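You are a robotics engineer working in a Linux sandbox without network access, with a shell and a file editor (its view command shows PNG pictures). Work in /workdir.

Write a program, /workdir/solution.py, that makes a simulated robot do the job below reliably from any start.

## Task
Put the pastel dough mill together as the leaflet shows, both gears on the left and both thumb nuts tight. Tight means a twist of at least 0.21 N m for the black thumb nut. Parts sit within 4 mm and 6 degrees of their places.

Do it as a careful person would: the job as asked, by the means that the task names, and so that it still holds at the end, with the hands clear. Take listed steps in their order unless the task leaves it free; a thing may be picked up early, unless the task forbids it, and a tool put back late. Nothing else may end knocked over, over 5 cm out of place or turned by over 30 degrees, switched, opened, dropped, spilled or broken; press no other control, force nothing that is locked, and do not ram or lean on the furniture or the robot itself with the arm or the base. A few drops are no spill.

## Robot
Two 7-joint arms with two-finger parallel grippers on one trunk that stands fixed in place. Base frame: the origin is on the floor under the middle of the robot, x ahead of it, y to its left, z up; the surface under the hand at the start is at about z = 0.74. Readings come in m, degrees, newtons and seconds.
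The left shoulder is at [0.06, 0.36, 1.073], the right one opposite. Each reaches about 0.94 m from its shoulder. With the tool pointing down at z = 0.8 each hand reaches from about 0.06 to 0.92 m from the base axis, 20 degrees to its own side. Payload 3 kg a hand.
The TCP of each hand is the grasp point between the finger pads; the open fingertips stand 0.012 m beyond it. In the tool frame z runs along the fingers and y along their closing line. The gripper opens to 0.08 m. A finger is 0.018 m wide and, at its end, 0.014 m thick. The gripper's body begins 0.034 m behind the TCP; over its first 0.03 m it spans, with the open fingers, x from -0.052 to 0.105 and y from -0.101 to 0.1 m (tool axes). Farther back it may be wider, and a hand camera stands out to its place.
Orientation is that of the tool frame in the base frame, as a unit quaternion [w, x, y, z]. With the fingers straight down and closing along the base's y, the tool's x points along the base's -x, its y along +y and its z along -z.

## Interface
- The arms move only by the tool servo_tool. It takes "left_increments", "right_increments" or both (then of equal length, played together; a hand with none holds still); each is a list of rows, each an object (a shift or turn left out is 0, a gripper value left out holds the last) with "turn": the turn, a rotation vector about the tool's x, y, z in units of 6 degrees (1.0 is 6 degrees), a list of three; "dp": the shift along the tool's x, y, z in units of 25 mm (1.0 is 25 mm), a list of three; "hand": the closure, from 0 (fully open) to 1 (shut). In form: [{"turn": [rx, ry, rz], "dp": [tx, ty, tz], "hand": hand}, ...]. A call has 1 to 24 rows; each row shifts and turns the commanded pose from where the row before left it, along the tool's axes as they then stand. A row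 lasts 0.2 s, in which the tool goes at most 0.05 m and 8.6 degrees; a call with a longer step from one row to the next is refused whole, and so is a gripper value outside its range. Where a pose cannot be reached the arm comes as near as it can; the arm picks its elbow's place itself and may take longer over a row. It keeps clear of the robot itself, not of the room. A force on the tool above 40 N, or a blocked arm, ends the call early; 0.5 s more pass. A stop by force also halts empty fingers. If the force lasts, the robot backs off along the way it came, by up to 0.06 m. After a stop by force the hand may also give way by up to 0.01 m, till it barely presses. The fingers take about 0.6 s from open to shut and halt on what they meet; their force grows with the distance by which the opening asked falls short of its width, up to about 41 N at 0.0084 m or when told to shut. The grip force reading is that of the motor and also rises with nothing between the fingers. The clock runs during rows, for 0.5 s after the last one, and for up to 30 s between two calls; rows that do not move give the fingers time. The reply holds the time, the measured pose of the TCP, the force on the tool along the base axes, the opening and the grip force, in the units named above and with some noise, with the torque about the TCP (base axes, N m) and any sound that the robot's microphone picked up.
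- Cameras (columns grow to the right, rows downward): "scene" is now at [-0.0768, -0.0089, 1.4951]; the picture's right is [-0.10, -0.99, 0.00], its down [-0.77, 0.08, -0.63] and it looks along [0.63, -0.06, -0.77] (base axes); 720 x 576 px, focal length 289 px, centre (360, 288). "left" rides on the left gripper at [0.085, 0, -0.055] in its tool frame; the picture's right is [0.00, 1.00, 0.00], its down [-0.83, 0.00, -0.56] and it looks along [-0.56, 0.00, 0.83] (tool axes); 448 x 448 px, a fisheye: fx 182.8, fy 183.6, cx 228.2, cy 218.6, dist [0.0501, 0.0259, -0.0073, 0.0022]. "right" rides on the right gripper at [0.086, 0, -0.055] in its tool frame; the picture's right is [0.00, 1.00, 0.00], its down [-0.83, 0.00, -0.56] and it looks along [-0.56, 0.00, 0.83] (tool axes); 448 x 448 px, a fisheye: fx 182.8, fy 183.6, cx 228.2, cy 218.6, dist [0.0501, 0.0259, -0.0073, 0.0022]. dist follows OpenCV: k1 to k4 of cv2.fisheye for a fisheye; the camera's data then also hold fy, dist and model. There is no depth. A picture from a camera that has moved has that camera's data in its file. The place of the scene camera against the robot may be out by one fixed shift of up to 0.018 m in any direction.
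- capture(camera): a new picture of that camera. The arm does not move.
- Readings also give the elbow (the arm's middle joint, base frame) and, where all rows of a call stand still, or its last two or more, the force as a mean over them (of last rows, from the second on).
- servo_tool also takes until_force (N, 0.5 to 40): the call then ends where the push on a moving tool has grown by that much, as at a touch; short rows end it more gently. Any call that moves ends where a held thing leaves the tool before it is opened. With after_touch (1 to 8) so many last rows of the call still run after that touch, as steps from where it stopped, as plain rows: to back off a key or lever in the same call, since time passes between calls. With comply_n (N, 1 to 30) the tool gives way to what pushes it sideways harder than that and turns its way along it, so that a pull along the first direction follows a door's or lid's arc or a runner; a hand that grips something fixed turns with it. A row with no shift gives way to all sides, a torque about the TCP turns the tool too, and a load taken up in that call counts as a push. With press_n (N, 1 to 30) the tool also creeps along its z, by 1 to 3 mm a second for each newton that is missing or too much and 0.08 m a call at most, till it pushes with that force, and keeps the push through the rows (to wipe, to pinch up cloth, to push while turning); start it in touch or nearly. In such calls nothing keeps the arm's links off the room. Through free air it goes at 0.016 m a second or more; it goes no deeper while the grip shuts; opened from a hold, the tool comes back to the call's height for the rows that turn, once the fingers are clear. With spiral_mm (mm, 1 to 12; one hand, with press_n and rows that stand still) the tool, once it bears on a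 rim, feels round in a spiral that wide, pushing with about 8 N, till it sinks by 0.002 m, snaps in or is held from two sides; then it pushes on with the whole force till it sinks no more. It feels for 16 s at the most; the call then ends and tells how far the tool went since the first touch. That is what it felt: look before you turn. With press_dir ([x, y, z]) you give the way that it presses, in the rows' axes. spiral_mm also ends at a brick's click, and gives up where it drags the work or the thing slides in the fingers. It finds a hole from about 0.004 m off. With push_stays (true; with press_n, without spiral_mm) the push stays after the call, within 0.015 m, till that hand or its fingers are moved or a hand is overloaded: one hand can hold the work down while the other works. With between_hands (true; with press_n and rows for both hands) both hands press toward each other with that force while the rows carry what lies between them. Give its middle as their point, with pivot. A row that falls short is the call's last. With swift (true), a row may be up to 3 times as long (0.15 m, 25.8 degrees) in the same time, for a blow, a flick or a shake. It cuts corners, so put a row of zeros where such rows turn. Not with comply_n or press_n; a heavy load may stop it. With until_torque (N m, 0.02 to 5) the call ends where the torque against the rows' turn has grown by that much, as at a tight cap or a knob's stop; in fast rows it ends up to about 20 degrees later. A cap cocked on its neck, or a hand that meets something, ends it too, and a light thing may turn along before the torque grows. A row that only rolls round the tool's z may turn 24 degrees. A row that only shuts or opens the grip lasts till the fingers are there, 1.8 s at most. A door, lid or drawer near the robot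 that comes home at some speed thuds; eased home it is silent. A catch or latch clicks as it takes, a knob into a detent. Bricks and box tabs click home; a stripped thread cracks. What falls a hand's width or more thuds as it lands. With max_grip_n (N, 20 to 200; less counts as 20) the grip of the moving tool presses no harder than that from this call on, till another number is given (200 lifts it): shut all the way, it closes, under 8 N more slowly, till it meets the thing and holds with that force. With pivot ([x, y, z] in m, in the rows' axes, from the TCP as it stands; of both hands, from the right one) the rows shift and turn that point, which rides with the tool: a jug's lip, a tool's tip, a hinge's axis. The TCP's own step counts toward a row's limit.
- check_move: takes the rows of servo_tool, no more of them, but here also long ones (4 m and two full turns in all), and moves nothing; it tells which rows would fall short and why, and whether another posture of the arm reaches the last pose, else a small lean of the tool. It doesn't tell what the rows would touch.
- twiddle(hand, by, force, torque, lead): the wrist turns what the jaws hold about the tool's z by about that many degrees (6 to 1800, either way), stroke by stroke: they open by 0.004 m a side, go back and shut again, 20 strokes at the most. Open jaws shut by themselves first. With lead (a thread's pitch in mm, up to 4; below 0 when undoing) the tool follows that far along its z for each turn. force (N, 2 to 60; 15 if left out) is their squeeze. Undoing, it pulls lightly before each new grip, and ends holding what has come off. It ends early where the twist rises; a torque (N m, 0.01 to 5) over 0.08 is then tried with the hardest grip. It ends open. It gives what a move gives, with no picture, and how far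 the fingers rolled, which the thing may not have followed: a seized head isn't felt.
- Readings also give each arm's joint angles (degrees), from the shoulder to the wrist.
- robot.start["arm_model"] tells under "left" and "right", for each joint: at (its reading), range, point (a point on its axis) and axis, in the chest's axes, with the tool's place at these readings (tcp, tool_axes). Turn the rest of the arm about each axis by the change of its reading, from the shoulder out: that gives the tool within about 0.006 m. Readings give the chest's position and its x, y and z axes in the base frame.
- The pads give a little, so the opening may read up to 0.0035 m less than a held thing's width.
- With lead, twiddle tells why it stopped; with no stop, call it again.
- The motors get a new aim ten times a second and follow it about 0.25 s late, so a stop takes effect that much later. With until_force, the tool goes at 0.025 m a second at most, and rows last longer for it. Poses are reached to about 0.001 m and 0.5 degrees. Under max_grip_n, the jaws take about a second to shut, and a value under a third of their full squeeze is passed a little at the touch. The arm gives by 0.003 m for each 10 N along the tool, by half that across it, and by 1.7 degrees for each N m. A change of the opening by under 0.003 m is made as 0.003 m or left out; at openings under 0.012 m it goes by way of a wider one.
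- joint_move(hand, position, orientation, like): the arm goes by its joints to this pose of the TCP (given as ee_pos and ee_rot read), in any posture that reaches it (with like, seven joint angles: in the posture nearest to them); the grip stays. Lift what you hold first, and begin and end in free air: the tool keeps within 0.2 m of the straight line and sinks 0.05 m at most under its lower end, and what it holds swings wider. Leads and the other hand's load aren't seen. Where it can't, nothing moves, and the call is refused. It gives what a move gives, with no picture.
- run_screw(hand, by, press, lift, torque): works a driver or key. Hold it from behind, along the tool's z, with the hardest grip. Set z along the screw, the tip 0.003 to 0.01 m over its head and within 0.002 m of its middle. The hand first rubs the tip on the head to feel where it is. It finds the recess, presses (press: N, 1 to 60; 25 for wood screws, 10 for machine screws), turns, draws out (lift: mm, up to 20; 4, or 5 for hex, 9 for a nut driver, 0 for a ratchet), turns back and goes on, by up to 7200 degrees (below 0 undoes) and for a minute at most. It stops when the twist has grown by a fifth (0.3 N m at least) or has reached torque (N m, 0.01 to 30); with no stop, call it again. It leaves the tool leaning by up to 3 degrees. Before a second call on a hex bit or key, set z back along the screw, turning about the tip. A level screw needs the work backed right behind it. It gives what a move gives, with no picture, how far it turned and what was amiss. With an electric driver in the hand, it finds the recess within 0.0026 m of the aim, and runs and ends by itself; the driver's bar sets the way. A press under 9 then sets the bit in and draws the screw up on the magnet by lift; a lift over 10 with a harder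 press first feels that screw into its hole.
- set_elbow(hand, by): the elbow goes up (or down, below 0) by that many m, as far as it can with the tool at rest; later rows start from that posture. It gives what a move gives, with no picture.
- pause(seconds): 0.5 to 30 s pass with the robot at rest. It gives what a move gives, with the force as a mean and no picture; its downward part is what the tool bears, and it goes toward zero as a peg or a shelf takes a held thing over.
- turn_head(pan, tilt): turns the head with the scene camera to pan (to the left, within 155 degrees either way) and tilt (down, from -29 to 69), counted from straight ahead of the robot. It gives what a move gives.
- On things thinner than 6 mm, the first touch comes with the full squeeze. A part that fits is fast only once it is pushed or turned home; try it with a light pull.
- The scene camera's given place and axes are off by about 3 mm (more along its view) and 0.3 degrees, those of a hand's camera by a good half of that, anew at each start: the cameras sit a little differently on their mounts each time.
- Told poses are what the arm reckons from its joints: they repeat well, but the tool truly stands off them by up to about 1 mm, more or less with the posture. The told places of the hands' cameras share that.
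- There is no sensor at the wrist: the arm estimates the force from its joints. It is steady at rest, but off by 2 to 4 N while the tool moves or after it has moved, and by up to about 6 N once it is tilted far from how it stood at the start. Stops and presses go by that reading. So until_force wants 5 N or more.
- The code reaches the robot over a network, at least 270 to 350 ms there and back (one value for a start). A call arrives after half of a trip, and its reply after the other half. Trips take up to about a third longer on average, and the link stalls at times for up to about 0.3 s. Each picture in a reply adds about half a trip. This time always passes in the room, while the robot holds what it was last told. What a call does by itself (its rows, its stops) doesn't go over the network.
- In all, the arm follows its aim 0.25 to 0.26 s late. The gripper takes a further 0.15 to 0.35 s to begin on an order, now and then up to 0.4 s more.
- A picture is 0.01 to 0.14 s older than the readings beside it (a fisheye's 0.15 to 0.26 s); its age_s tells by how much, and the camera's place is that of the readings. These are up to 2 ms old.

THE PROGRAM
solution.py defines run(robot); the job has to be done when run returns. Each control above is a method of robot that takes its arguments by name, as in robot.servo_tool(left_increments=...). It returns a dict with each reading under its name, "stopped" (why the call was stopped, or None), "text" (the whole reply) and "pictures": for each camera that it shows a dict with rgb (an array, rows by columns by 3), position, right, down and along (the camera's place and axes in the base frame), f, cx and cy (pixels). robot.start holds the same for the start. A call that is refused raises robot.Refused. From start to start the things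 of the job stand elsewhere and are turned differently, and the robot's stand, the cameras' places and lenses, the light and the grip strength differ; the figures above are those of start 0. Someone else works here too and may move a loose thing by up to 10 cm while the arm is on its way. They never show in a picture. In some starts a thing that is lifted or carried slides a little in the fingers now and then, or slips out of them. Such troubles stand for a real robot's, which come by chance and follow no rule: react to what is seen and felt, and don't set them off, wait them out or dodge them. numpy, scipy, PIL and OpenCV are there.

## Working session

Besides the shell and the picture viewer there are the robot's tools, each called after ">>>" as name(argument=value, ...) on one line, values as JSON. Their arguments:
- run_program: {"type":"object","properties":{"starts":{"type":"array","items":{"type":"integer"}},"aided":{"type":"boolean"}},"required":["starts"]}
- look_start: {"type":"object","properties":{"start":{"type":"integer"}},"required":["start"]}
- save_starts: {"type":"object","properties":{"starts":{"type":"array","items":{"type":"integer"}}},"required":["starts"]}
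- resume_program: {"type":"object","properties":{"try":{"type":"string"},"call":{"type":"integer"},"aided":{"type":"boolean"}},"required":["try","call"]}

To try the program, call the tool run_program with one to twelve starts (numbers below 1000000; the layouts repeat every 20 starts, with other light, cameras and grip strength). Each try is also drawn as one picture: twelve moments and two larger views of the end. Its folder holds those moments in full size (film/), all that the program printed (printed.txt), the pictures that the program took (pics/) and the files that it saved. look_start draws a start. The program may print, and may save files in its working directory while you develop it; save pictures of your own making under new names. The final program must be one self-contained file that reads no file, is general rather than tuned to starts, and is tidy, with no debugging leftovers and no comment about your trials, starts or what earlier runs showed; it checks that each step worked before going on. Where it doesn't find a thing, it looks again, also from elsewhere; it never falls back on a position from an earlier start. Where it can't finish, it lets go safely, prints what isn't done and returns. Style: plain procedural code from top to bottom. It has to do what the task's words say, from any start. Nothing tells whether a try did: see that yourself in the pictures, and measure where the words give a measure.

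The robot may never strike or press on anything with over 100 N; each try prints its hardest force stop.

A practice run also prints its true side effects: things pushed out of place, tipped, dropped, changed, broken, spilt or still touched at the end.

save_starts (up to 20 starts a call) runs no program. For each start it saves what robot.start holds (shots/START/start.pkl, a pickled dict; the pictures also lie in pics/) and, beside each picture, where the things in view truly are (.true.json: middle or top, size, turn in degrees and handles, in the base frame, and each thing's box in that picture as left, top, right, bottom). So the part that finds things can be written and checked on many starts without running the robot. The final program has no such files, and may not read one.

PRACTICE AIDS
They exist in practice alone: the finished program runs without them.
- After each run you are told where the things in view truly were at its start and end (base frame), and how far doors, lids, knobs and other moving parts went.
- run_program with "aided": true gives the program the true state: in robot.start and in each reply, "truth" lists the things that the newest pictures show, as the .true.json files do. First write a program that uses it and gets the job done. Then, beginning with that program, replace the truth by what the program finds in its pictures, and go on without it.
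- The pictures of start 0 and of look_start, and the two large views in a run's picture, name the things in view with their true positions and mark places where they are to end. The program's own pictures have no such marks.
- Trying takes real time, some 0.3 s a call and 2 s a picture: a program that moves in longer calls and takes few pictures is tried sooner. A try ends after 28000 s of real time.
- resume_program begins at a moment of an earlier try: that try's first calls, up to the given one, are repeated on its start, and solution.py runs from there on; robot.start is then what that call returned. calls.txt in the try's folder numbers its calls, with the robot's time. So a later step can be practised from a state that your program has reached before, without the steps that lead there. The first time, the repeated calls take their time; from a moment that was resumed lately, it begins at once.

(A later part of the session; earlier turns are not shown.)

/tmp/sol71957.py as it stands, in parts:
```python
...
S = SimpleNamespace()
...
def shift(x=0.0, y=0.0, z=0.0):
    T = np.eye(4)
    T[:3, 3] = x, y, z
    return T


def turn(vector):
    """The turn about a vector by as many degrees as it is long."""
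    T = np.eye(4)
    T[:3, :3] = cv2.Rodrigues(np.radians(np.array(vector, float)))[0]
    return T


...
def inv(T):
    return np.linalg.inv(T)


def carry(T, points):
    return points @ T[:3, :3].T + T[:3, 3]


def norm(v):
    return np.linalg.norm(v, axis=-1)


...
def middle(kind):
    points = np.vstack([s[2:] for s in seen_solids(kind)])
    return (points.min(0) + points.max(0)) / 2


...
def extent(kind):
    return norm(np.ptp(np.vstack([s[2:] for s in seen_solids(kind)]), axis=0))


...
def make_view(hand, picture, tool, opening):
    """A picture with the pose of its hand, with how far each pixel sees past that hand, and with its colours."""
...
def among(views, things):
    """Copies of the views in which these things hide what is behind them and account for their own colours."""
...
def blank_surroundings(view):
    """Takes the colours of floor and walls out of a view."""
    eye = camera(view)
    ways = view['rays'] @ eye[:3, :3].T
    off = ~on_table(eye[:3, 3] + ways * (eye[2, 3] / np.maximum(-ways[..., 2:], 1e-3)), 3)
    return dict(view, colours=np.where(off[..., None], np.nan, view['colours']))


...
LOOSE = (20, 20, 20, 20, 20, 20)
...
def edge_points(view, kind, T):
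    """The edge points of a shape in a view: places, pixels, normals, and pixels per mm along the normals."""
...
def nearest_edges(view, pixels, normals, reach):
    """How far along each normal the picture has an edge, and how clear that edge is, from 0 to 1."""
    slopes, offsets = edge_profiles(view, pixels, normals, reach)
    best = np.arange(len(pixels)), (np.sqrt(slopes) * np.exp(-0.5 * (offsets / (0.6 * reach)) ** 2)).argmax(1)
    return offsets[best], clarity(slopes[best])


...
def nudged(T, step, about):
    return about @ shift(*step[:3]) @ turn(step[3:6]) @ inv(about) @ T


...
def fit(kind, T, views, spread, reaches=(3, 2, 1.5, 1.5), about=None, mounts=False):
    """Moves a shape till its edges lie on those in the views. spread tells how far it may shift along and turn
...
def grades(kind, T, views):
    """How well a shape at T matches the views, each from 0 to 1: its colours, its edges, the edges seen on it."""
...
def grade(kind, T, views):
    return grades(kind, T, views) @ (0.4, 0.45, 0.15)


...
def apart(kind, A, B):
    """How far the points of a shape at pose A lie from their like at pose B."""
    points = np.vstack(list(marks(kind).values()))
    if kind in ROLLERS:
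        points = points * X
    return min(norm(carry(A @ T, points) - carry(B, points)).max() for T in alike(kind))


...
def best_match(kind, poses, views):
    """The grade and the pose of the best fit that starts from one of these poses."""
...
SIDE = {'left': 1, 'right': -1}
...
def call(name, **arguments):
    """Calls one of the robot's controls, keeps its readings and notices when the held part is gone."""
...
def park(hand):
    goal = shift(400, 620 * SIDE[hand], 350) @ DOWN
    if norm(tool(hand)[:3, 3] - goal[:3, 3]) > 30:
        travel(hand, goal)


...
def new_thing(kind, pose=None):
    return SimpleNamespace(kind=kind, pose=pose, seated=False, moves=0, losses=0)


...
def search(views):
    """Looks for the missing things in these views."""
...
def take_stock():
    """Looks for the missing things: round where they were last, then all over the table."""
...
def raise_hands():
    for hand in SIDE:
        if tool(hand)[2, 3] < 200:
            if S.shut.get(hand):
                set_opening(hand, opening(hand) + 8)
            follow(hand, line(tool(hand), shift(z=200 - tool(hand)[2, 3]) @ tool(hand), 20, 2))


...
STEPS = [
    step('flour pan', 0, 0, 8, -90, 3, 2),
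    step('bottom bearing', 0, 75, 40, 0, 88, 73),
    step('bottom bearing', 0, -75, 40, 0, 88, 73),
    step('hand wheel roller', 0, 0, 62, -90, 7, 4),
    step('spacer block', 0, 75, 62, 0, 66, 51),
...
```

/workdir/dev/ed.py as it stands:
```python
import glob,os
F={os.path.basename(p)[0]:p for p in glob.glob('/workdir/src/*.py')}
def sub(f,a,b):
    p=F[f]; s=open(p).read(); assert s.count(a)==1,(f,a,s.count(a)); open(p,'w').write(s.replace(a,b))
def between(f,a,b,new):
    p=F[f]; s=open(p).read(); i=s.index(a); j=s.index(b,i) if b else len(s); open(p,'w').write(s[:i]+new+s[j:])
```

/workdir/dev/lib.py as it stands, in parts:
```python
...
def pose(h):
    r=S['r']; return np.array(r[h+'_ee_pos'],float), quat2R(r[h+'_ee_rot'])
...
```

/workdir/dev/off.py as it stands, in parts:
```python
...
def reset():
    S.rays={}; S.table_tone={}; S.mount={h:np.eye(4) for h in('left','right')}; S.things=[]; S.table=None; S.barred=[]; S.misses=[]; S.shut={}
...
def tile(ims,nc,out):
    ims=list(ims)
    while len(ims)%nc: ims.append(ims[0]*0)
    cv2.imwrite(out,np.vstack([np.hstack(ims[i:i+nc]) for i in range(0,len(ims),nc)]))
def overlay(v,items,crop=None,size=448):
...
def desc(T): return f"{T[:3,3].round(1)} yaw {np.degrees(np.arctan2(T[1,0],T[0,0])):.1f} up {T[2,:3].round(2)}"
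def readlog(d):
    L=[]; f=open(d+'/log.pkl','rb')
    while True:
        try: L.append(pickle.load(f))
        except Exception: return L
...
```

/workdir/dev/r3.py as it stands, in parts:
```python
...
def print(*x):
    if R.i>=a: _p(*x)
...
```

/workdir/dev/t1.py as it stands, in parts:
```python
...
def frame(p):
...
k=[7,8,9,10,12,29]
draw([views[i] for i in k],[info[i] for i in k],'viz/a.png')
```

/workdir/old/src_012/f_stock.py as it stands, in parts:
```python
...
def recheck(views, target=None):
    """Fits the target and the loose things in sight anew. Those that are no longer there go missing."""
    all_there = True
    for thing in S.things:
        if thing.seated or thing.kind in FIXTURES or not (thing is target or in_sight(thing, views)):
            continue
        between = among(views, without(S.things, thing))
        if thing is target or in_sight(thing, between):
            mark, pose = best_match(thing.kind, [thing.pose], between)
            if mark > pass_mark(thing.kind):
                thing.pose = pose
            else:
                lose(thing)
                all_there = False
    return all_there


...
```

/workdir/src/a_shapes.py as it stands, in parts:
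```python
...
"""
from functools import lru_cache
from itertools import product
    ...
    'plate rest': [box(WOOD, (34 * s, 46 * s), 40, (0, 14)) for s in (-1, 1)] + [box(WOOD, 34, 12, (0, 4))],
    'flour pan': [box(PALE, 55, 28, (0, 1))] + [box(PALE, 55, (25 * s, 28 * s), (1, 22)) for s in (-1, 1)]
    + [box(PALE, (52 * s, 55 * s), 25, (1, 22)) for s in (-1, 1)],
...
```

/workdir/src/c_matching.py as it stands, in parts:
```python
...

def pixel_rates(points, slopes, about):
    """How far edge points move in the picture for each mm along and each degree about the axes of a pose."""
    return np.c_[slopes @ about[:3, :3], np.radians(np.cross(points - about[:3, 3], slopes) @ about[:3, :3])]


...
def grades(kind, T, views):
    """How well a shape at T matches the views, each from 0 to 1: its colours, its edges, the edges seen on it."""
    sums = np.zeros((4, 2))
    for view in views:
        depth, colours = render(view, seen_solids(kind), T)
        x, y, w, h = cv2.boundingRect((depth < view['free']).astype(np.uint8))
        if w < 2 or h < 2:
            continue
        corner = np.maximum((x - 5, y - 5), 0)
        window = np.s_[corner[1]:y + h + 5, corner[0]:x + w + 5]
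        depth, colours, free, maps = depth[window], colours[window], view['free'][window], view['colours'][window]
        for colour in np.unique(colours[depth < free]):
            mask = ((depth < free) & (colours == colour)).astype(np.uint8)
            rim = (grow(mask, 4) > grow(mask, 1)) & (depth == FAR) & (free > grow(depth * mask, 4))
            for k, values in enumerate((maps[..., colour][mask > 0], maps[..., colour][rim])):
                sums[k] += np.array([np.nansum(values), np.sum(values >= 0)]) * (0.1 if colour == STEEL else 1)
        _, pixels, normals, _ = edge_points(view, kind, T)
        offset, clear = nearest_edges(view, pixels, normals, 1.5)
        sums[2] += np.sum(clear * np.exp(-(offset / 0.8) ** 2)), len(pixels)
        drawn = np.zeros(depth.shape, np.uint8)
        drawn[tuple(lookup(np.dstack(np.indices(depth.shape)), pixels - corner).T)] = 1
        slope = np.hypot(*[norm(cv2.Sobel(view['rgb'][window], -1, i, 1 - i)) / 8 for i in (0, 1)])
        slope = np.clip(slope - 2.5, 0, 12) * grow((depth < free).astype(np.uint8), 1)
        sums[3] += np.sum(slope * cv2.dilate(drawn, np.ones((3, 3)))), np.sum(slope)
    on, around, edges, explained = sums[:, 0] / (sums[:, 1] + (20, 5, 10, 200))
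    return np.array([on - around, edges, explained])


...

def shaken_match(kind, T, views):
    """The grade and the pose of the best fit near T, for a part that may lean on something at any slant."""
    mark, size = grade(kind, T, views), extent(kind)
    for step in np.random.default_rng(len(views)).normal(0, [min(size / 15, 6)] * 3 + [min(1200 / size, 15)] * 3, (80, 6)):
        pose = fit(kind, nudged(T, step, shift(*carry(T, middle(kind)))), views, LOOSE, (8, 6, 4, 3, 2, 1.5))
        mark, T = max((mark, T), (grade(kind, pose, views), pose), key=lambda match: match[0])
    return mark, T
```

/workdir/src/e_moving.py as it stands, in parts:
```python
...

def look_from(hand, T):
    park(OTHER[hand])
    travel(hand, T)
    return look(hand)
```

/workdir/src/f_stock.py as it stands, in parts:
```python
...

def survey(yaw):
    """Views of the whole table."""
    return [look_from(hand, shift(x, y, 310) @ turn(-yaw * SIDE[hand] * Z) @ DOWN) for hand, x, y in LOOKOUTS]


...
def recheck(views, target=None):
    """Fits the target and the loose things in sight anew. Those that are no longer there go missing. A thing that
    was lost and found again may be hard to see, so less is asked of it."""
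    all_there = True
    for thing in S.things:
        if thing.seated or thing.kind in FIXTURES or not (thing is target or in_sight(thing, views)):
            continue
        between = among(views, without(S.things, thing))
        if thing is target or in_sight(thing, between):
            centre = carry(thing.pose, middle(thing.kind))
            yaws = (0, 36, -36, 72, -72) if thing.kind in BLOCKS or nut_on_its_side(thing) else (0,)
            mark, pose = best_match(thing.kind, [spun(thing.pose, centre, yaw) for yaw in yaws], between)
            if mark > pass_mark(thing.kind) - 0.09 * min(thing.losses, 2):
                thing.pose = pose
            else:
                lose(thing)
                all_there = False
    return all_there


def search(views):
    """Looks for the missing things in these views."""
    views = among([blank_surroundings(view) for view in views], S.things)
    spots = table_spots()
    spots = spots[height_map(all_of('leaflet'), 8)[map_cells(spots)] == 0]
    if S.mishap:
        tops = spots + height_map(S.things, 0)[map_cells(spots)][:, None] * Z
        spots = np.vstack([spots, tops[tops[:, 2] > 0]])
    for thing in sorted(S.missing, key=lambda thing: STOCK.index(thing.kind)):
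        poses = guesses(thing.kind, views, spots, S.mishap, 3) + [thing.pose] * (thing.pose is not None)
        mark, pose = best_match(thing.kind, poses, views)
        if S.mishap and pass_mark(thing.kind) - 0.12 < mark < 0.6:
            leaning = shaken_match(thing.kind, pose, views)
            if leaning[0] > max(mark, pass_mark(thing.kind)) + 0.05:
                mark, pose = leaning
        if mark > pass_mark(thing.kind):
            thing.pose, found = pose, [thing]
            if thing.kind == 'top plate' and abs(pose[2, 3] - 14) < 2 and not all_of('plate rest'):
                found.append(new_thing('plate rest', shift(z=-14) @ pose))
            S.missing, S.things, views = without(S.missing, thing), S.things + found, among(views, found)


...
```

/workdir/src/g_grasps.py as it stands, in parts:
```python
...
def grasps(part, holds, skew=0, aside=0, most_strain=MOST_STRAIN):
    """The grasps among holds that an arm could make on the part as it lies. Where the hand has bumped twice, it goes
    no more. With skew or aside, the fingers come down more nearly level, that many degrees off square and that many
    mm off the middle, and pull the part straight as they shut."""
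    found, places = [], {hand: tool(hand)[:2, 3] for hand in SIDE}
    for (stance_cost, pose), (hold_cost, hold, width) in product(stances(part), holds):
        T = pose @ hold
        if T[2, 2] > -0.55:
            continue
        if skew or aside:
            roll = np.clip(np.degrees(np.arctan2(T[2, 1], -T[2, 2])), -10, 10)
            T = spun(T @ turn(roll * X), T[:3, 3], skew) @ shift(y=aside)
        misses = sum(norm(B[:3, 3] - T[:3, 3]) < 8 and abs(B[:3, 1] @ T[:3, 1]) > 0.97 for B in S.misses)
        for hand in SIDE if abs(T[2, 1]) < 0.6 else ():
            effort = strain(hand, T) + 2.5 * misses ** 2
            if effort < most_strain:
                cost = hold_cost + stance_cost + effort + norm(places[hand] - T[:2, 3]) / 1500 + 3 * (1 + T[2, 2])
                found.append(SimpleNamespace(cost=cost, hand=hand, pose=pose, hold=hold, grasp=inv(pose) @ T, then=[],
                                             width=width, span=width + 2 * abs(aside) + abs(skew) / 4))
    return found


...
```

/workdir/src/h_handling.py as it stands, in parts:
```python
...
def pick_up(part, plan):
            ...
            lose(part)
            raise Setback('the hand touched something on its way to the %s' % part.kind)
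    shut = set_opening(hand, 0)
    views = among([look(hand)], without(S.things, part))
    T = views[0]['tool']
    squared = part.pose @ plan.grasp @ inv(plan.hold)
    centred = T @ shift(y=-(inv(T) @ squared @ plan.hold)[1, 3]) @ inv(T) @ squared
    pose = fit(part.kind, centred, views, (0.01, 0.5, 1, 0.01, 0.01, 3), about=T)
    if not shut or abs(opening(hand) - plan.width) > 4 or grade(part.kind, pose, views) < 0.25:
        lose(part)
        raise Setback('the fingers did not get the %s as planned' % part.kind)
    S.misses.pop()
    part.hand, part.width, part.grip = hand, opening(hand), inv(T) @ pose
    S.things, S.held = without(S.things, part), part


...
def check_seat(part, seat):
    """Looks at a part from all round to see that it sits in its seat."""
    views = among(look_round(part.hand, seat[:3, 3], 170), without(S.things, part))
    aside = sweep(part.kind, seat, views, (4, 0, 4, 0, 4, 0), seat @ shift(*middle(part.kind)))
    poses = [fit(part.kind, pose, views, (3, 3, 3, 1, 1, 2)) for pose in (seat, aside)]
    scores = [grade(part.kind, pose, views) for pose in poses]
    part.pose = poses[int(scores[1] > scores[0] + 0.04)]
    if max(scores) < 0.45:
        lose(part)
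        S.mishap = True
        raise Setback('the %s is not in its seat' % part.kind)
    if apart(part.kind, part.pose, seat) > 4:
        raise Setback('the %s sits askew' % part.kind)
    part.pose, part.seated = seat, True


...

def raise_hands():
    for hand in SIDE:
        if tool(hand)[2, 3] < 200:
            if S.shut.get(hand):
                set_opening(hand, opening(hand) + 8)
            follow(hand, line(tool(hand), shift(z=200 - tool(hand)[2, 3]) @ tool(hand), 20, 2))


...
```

```bash
cd /workdir; cat > dev/panlib.py <<'E'
exec(open('/workdir/dev/off.py').read())
def load(n):
    d=pickle.load(open(n if '/' in n else '/tmp/pan_%s.pkl'%n,'rb')); reset(); S.mount=d['mount']; S.table=d['table']; S.table_tone=d['tone']; S.mishap=True
    S.things=[new_thing(k,T) for k,T in d['things'] if k!='flour pan']; S.frame=S.things[0]
    V={}
    for v in d['views']:
        w=make_view(v['hand'],v['lens'],v['tool'],80); w['free']=v['free']; w['call']=v['call']; V[v['call']]=w
    return V,[T for k,T in d['things'] if k=='flour pan']
E
cat > /tmp/a7.py <<'E'
exec(open('/workdir/dev/panlib.py').read())
k='flour pan'; flip=shift(z=22)@turn(180*X)
def floor(T,vs):
    m=[]
    for v in vs:
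        pts,px,nr,_=edge_points(v,k,T); q=carry(inv(T),pts); sel=(np.abs(q[:,2]-1)<0.2)&(np.abs(q[:,0])<52.5)&(np.abs(q[:,1])<25.5)
        o,c=nearest_edges(v,px[sel],nr[sel],1.5); m+=list(c*np.exp(-(o/0.8)**2))
    return '%.2f/%3d'%(np.mean(m) if m else 0,len(m))
def row(name,T,vs):
    g,A=best_match(k,[T],vs); h,B=best_match(k,[A@flip],vs)
    print(name,'%.2f %.2f'%(g,h),grades(k,A,vs),grades(k,B,vs),floor(A,vs),floor(A@flip,vs),floor(B,vs))
for f in sorted(glob.glob('runs/039*/pan*.pkl'),key=lambda f:f[-5]):
    if f[-11:] in('30/pan3.pkl','38/pan0.pkl') or f[-5]=='3': continue
    V,P=load(f); vs=among(list(V.values()),S.things)
    row(f[-11:-4]+' r',P[0],vs[:3])
    if len(vs)>3 and f[-5]!='0': row(f[-11:-4]+' s',P[0],vs[3:])
V,P=load('035'); row('seat',S.frame.pose@STEPS[0].seat,among([V[c] for c in (32,34,36)],S.things)); row('seat s',S.frame.pose@STEPS[0].seat,among([V[c] for c in sorted(V)[:6]],S.things))
V,P=load('037'); row('rib',S.frame.pose@STEPS[0].seat,among([V[c] for c in (34,36,38)],S.things))
E
python3 /tmp/a7.py
```

```text
33/pan0 r 0.55 0.49 [0.58 0.51 0.57] [0.58 0.41 0.5 ] 0.58/ 52 0.13/ 62 0.10/107
23/pan0 r 0.56 0.52 [0.62 0.53 0.49] [0.62 0.45 0.44] 0.32/ 49 0.06/ 46 0.06/ 46
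30/pan0 r 0.50 0.48 [0.6  0.41 0.52] [0.6  0.38 0.48] 0.35/ 52 0.04/ 40 0.05/ 40
21/pan0 r 0.54 0.51 [0.6  0.47 0.56] [0.6  0.43 0.52] 0.56/ 52 0.01/ 43 0.01/ 43
36/pan0 r 0.46 0.45 [0.58 0.36 0.45] [0.58 0.35 0.39] 0.63/ 52 0.03/ 42 0.03/ 42
33/pan1 r 0.54 0.52 [0.67 0.48 0.4 ] [0.66 0.43 0.39] 0.00/  0 0.00/  0 0.00/  0
33/pan1 s 0.62 0.59 [0.55 0.7  0.6 ] [0.55 0.63 0.61] 0.00/  0 0.17/ 57 0.17/ 56
23/pan1 r 0.61 0.58 [0.74 0.55 0.41] [0.74 0.49 0.39] 0.00/  0 0.00/  0 0.00/  0
23/pan1 s 0.72 0.71 [0.8  0.67 0.65] [0.8 0.7 0.5] 0.65/ 51 0.00/  0 0.00/  0
30/pan1 r 0.60 0.57 [0.74 0.56 0.37] [0.75 0.49 0.35] 0.00/  0 0.00/  0 0.00/  0
30/pan1 s 0.67 0.63 [0.76 0.62 0.59] [0.74 0.59 0.48] 0.71/ 72 0.00/  0 0.00/  0
36/pan1 r 0.63 0.59 [0.75 0.61 0.38] [0.77 0.51 0.37] 0.00/  0 0.00/  0 0.00/  0
36/pan1 s 0.72 0.72 [0.76 0.69 0.69] [0.75 0.75 0.53] 0.78/ 33 0.00/  0 0.00/  0
33/pan2 r 0.74 0.70 [0.9  0.63 0.65] [0.9  0.64 0.32] 0.59/320 0.00/  0 0.00/  0
23/pan2 r 0.75 0.70 [0.9  0.63 0.7 ] [0.92 0.63 0.35] 0.54/321 0.00/  0 0.00/  0
30/pan2 r 0.63 0.56 [0.84 0.43 0.65] [0.78 0.44 0.33] 0.71/247 0.00/  0 0.00/  0
38/pan2 r 0.67 0.62 [0.87 0.5  0.65] [0.84 0.52 0.31] 0.84/246 0.00/  0 0.00/  0
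36/pan2 r 0.69 0.60 [0.86 0.55 0.66] [0.85 0.47 0.33] 0.80/246 0.00/  0 0.00/  0
23/pan4 r 0.62 0.67 [0.87 0.49 0.34] [0.93 0.47 0.61] 0.00/  0 0.27/298 0.21/297
23/pan4 s 0.71 0.68 [0.86 0.64 0.53] [0.87 0.5  0.69] 0.00/  0 0.11/128 0.11/128
38/pan4 r 0.64 0.62 [0.9  0.51 0.34] [0.9  0.39 0.56] 0.00/  0 0.05/246 0.05/246
38/pan4 s 0.71 0.70 [0.8  0.69 0.53] [0.8  0.61 0.72] 0.00/  0 0.13/115 0.18/116
36/pan4 r 0.61 0.66 [0.87 0.47 0.35] [0.91 0.47 0.55] 0.00/  0 0.07/247 0.07/247
36/pan4 s 0.69 0.69 [0.72 0.7  0.57] [0.72 0.65 0.72] 0.00/  0 0.21/ 31 0.21/ 31
seat 0.72 0.72 [0.86 0.62 0.65] [0.86 0.72 0.31] 0.50/316 0.00/  0 0.00/  0
seat s 0.67 0.66 [0.72 0.61 0.74] [0.73 0.68 0.42] 0.55/211 0.00/  0 0.00/  0
rib 0.67 0.71 [0.78 0.58 0.65] [0.88 0.7  0.31] 0.52/318 0.00/  0 0.00/  0
```

```bash
cd /workdir; python3 - <<'E'
exec(open('/workdir/dev/off.py').read())
L=readlog('runs/039_start21')
for i in (99,): r=L[i][2]; print(i,r['left_joint angles'],r['left_elbow'])
# elbow height and joint 3 when parked, over all logged runs
import collections
rows=[]
for d in sorted(glob.glob('runs/0[23]*')):
    if not os.path.exists(d+'/log.pkl'): continue
    rd={}; worst=None; held=0
    for n,kw,r in readlog(d):
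        if isinstance(r,str): continue
        rd.update(r)
        for h in SIDE:
            if n=='servo_tool' and h+'_increments' in kw:
                p=np.array(rd[h+'_ee_pos'])
                if norm(p-(0.4,0.62*SIDE[h],1.09))<0.02: rows.append((d[5:],rd[h+'_elbow'][2],rd[h+'_joint angles'][2],rd[h+'_joint angles'][0]))
                if any('out of reach' in k for k in r): print(d[5:],'%.0f'%rd['clock'],h,[str(v)[:70] for k,v in r.items() if 'out of reach' in k],rd[h+'_joint angles'][:3])
a=np.array([r[1:] for r in rows]); print(len(a),np.percentile(a[:,0],[0,1,5,25,50,100]),np.percentile(abs(a[:,1]),[50,75,95,99,100]))
print([r for r in rows if r[1]<1.33][:20])
E
```

```text
99 [51.1, -74.8, -61.9, 133.3, -59.4, 98.2, 10.6] [-0.0679, 0.6348, 1.1929]
022_start30 536 left ['row 1 (row 1: joint 6 at its end (1 is at the shoulder); short by 0.00'] [48.6, 29.0, -31.5]
022_start30 572 left ['row 7 (row 7: joint 6 at its end (1 is at the shoulder); short by 0.00'] [46.8, 27.8, -28.7]
022_start30 573 left ['row 2 (row 2: joint 6 at its end (1 is at the shoulder); short by 0.00'] [46.4, 28.5, -28.3]
039_start21 287 left ['row 9 (row 9: joint 1 at its end (1 is at the shoulder); short by 0.01'] [163.9, -65.7, -93.7]
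631 [1.19 1.28 1.33 1.38 1.39 1.4 ] [ 25.1   43.3   59.   125.22 135.2 ]
[('030_start33', 1.3009, -60.5, 36.7), ('030_start33', 1.302, -60.5, 36.8), ('032_start119', 1.3288, 122.7, -149.0), ('032_start119', 1.3271, 122.5, -149.2), ('032_start119', 1.2731, 118.7, -138.4), ('034_start24', 1.3299, 122.6, -148.7), ('034_start28', 1.327, 57.5, -105.9), ('034_start28', 1.327, 57.6, -105.9), ('034_start28', 1.3259, 59.1, -106.6), ('034_start28', 1.3249, 58.1, -106.9), ('034_start28', 1.329, 58.7, -105.8), ('034_start28', 1.3281, 57.5, -106.0), ('034_start28', 1.3299, 58.0, -105.0), ('034_start28', 1.3281, 57.1, -105.3), ('034_start28', 1.3271, 58.7, -106.0), ('034_start28', 1.3249, 57.8, -106.5), ('034_start28', 1.328, 57.7, -106.0), ('034_start28', 1.3278, 58.6, -105.7), ('034_start28', 1.327, 57.5, -106.0), ('034_start28', 1.329, 58.2, -105.4)]
```

```bash
cd /workdir; cat > /tmp/e5.py <<'E'
exec(open('/workdir/dev/ed.py').read())
between('c','def shaken_match',None,'''def leaning_match(kind, T, views):
    """The grade and the pose of the best fit near T, for a part that may lean on something at any slant."""
    mark, spread = grade(kind, T, views), np.repeat([min(extent(kind) / 15, 6), min(1200 / extent(kind), 15)], 3)
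    for step in np.random.default_rng(len(views)).normal(0, spread, (80, 6)):
        pose = fit(kind, nudged(T, step, shift(*carry(T, middle(kind)))), views, LOOSE, (8, 6, 4, 3, 2, 1.5))
        mark, T = max((mark, T), (grade(kind, pose, views), pose), key=lambda match: match[0])
    return mark, T


def floor_evidence(T, views):
    """Above 0 if the edges of the pan's floor show where its pose T would have them, below 0 if they don't."""
    total = 0
    for view in views:
        points, pixels, normals, _ = edge_points(view, 'flour pan', T)
        floor = (np.abs(carry(inv(T), points) - Z) < (53, 26, 0.2)).all(1)
        total += np.sum(edge_matches(view, pixels[floor], normals[floor]) - 0.36)
    return total


def right_way_round(kind, T, views):
    """The pan has much the same outline whichever way it faces, so its floor has to tell."""
    if kind != 'flour pan' or not S.mishap:
        return T
    poses = T, fit(kind, T @ shift(z=22) @ turn(180 * X), views, LOOSE)
    return max(poses, key=lambda pose: floor_evidence(pose, views))
''')
sub('c','''def pixel_rates''','''def edge_matches(view, pixels, normals):
    offset, clear = nearest_edges(view, pixels, normals, 1.5)
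    return clear * np.exp(-(offset / 0.8) ** 2)


def pixel_rates''')
sub('c','''        offset, clear = nearest_edges(view, pixels, normals, 1.5)
        sums[2] += np.sum(clear * np.exp(-(offset / 0.8) ** 2)), len(pixels)
''','''        sums[2] += np.sum(edge_matches(view, pixels, normals)), len(pixels)
''')
sub('f','shaken_match','leaning_match')
sub('f',"thing.pose, found = pose, [thing]","thing.pose, found = right_way_round(thing.kind, pose, views), [thing]")
sub('f','''def survey(yaw):''','''def allowance(thing):
    """A thing that was lost and found again may be hard to see, so a lower grade will do for it."""
    return 0.09 * min(thing.losses, 2)


def survey(yaw):''')
sub('f',''' Those that are no longer there go missing. A thing that
    was lost and found again may be hard to see, so less is asked of it."""''',''' Those that are no longer there go missing."""''')
sub('f',"- 0.09 * min(thing.losses, 2):","- allowance(thing):")
sub('h',"grade(part.kind, pose, views) < 0.25:","grade(part.kind, pose, views) < 0.25 - allowance(part):")
sub('h',"    part.pose = poses[int(scores[1] > scores[0] + 0.04)]\n","    part.pose = right_way_round(part.kind, poses[int(scores[1] > scores[0] + 0.04)], views)\n")
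sub('g',"Where the hand has bumped twice, it goes\n    no more.","Where the hand has missed twice, it goes\n    no more.")
sub('e','''def look_from(hand, T):''','''def untwist(hand):
    """Brings an arm whose elbow has wandered far round back into a posture like its first."""
    if abs(S.read[hand + '_joint angles'][2]) > 55:
        park(hand)
        pose = dict(position=S.read[hand + '_ee_pos'], orientation=S.read[hand + '_ee_rot'])
        with suppress(Setback):
            call('joint_move', hand=hand, like=S.robot.start[hand + '_joint angles'], **pose)


def look_from(hand, T):''')
sub('a',"from functools import","from contextlib import suppress\nfrom functools import")
sub('h','''    raise_hands()
    take_stock()
''','''    raise_hands()
    for hand in SIDE:
        untwist(hand)
    take_stock()
''')
E
python3 /tmp/e5.py; awk 'length>120' src/*.py
cat > /tmp/a8.py <<'E'
exec(open('/workdir/dev/panlib.py').read())
k='flour pan'; flip=shift(z=22)@turn(180*X)
def row(name,T,vs):
    keep=list(S.things); p=new_thing(k); S.missing=[p]; t0=time.time(); search(vs); S.things=keep
    if S.missing: print(name,'NOT FOUND'); return
    a=among(vs,S.things)
    print(name,'off %.0f flipped-off %.0f'%(apart(k,p.pose,T),apart(k,p.pose@flip,T)),'g%.2f'%grade(k,p.pose,a),'ev %.0f'%floor_evidence(p.pose,a),'%.0fs'%(time.time()-t0),flush=True)
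fs=sorted(glob.glob('runs/039*/pan*.pkl'),key=lambda f:f[-5])
for f in fs[int(sys.argv[1])::2]:
    if f[-11:] in('30/pan3.pkl','38/pan0.pkl'): continue
    V,P=load(f); vs=list(V.values())
    row(f[-11:-4]+' r',P[0],vs[:3])
    if len(vs)>3: row(f[-11:-4]+' s',P[0],vs[3:])
if sys.argv[1]=='0':
    V,P=load('035'); row('seat',S.frame.pose@STEPS[0].seat,[V[c] for c in (32,34,36)]); row('seat s',S.frame.pose@STEPS[0].seat,[V[c] for c in sorted(V)[:6]])
else:
    V,P=load('037'); row('rib',S.frame.pose@STEPS[0].seat,[V[c] for c in (34,36,38)])
E
(python3 /tmp/a8.py 0 > /tmp/m1.txt & python3 /tmp/a8.py 1 > /tmp/m2.txt; wait); cat /tmp/m1.txt /tmp/m2.txt | sort -t/ -k2
```

```text
rib off 13 flipped-off 61 g0.70 ev 95 4s
seat off 1 flipped-off 57 g0.72 ev 43 4s
seat s off 3 flipped-off 58 g0.67 ev 51 5s
33/pan0 r off 1 flipped-off 57 g0.55 ev 10 7s
23/pan0 r off 2 flipped-off 57 g0.52 ev 7 7s
21/pan0 r off 2 flipped-off 57 g0.54 ev 9 6s
36/pan0 r off 3 flipped-off 59 g0.48 ev 11 6s
30/pan0 r off 340 flipped-off 345 g0.75 ev 37 1s
33/pan0 s off 1 flipped-off 58 g0.50 ev 0 9s
21/pan0 s off 1 flipped-off 58 g0.55 ev 15 8s
36/pan0 s off 25 flipped-off 67 g0.63 ev 4 4s
30/pan0 s off 346 flipped-off 346 g0.60 ev 0 4s
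23/pan0 s off 366 flipped-off 355 g0.49 ev 22 6s
33/pan1 r off 2 flipped-off 58 g0.54 ev 0 7s
23/pan1 r off 2 flipped-off 58 g0.61 ev 0 3s
36/pan1 r off 2 flipped-off 58 g0.64 ev 0 3s
30/pan1 r off 7 flipped-off 58 g0.60 ev 0 3s
33/pan1 s off 1 flipped-off 57 g0.62 ev 0 4s
30/pan1 s off 6 flipped-off 58 g0.67 ev 26 5s
36/pan1 s off 88 flipped-off 72 g0.53 ev 2 8s
23/pan1 s off 9 flipped-off 60 g0.67 ev 11 5s
33/pan2 r off 1 flipped-off 57 g0.74 ev 69 4s
38/pan2 r off 1 flipped-off 58 g0.68 ev 70 4s
36/pan2 r off 1 flipped-off 58 g0.69 ev 109 4s
30/pan2 r off 13 flipped-off 59 g0.66 ev 33 4s
23/pan2 r off 2 flipped-off 59 g0.75 ev 60 4s
33/pan3 r off 1 flipped-off 58 g0.53 ev 12 6s
36/pan3 r off 2 flipped-off 57 g0.48 ev 6 6s
23/pan3 r off 3 flipped-off 58 g0.49 ev -2 6s
38/pan3 r off 3 flipped-off 59 g0.54 ev 15 6s
36/pan4 r off 4 flipped-off 59 g0.63 ev 0 4s
38/pan4 r off 5 flipped-off 60 g0.64 ev 0 4s
23/pan4 r off 7 flipped-off 59 g0.67 ev 0 4s
38/pan4 s off 3 flipped-off 60 g0.71 ev 0 5s
23/pan4 s off 4 flipped-off 58 g0.71 ev 0 5s
36/pan4 s off 6 flipped-off 63 g0.70 ev 0 4s
```

```bash
cd /workdir; cat > /tmp/a9.py <<'E'
exec(open('/workdir/dev/panlib.py').read())
k='flour pan'; ims=[]
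for f,sl in (('runs/039_start30/pan0.pkl',slice(0,3)),('runs/039_start23/pan0.pkl',slice(3,9)),('runs/039_start30/pan2.pkl',slice(0,3)),('037',slice(12,15))):
    V,P=load(f); vs=list(V.values())[sl]; keep=list(S.things); p=new_thing(k); S.missing=[p]; search(vs); S.things=keep
    a=among([blank_surroundings(v) for v in vs],S.things); print(f,desc(p.pose),grades(k,p.pose,a),'true',desc(P[0]),grades(k,fit(k,P[0],a,LOOSE),a),len(keep),[len(edge_points(v,k,p.pose)[0]) for v in a])
    order=np.argsort([-len(edge_points(v,k,p.pose)[0]) for v in a])[:2]
    ims+=[overlay(a[i],[(k,p.pose)],(carry(p.pose,middle(k)),110),380) for i in order]
tile([ims[i] for i in (0,2,4,6,1,3,5,7)],4,'viz/a.png')
E
python3 /tmp/a9.py
```

```text
runs/039_start30/pan0.pkl [732.5 484.2  26.2] yaw 10.3 up [ 0.07  1.   -0.04] [0.6  0.76 0.88] true [500. 371.  55.] yaw 26.6 up [1. 0. 0.] [0.61 0.41 0.53] 15 [0, 151, 0]
runs/039_start23/pan0.pkl [866.1 432.4  27.7] yaw -175.7 up [ 0.01 -1.   -0.05] [-0.03  0.83  0.87] true [605.5 510.5  55. ] yaw -123.4 up [1. 0. 0.] [0.19 0.7  0.82] 15 [107, 0, 0, 0, 0, 0]
runs/039_start30/pan2.pkl [501.8 359.2   6.4] yaw -89.7 up [-0.    0.24  0.97] [0.92 0.46 0.54] true [500. 360.   0.] yaw 90.0 up [0. 0. 1.] [0.84 0.43 0.65] 15 [500, 513, 512]
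037 [662.9  49.4  14.1] yaw -89.7 up [0.   0.24 0.97] [0.88 0.58 0.59] true [659.9  49.3   8. ] yaw 90.2 up [-0. -0.  1.] [0.88 0.57 0.67] 15 [512, 480, 497]
```

View /workdir/viz/a.png

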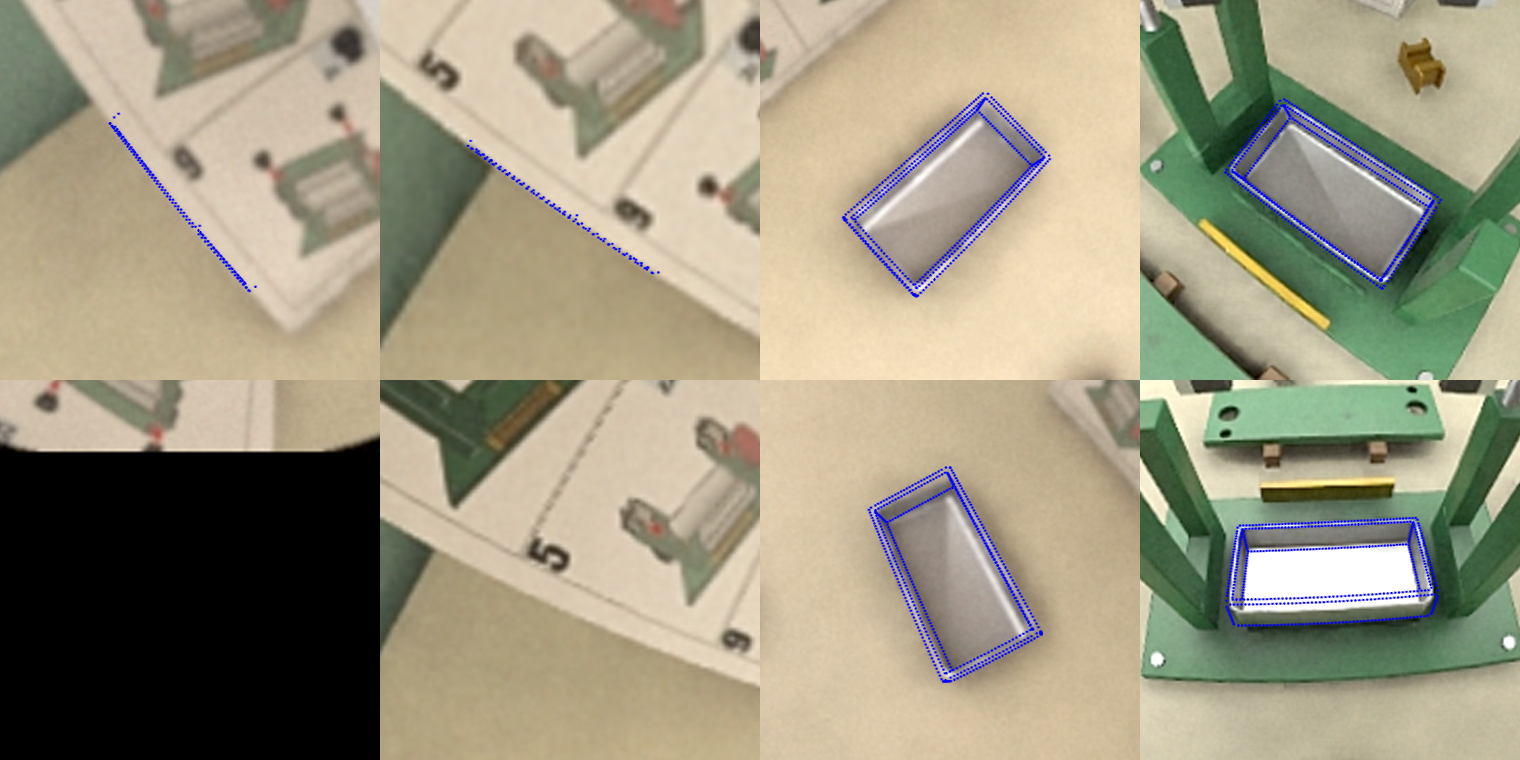

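```bash
cd /workdir && ls && wc -l src/*.py && cat build.sh
```

```text
__pycache__
build.sh
dev
old
pics
runs
shots
solution.py
src
start0
viz
  228 src/a_shapes.py
  166 src/b_pictures.py
  293 src/c_matching.py
  215 src/e_moving.py
  158 src/f_stock.py
  186 src/g_grasps.py
  258 src/h_handling.py
   78 src/i_job.py
 1582 total
#!/bin/bash
# build.sh [extra files...]  -> solution.py
cd /workdir; cat src/*.py "$@" > solution.py; python3 -m py_compile solution.py && wc -l solution.py
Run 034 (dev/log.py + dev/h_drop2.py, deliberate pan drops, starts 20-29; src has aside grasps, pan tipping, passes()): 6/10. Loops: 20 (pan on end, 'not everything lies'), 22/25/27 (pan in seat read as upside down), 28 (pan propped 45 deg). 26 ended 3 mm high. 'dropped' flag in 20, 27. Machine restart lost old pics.
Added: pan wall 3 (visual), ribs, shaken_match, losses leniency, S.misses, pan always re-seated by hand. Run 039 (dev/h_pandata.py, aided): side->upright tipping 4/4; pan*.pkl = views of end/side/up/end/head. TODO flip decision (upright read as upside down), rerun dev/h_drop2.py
```

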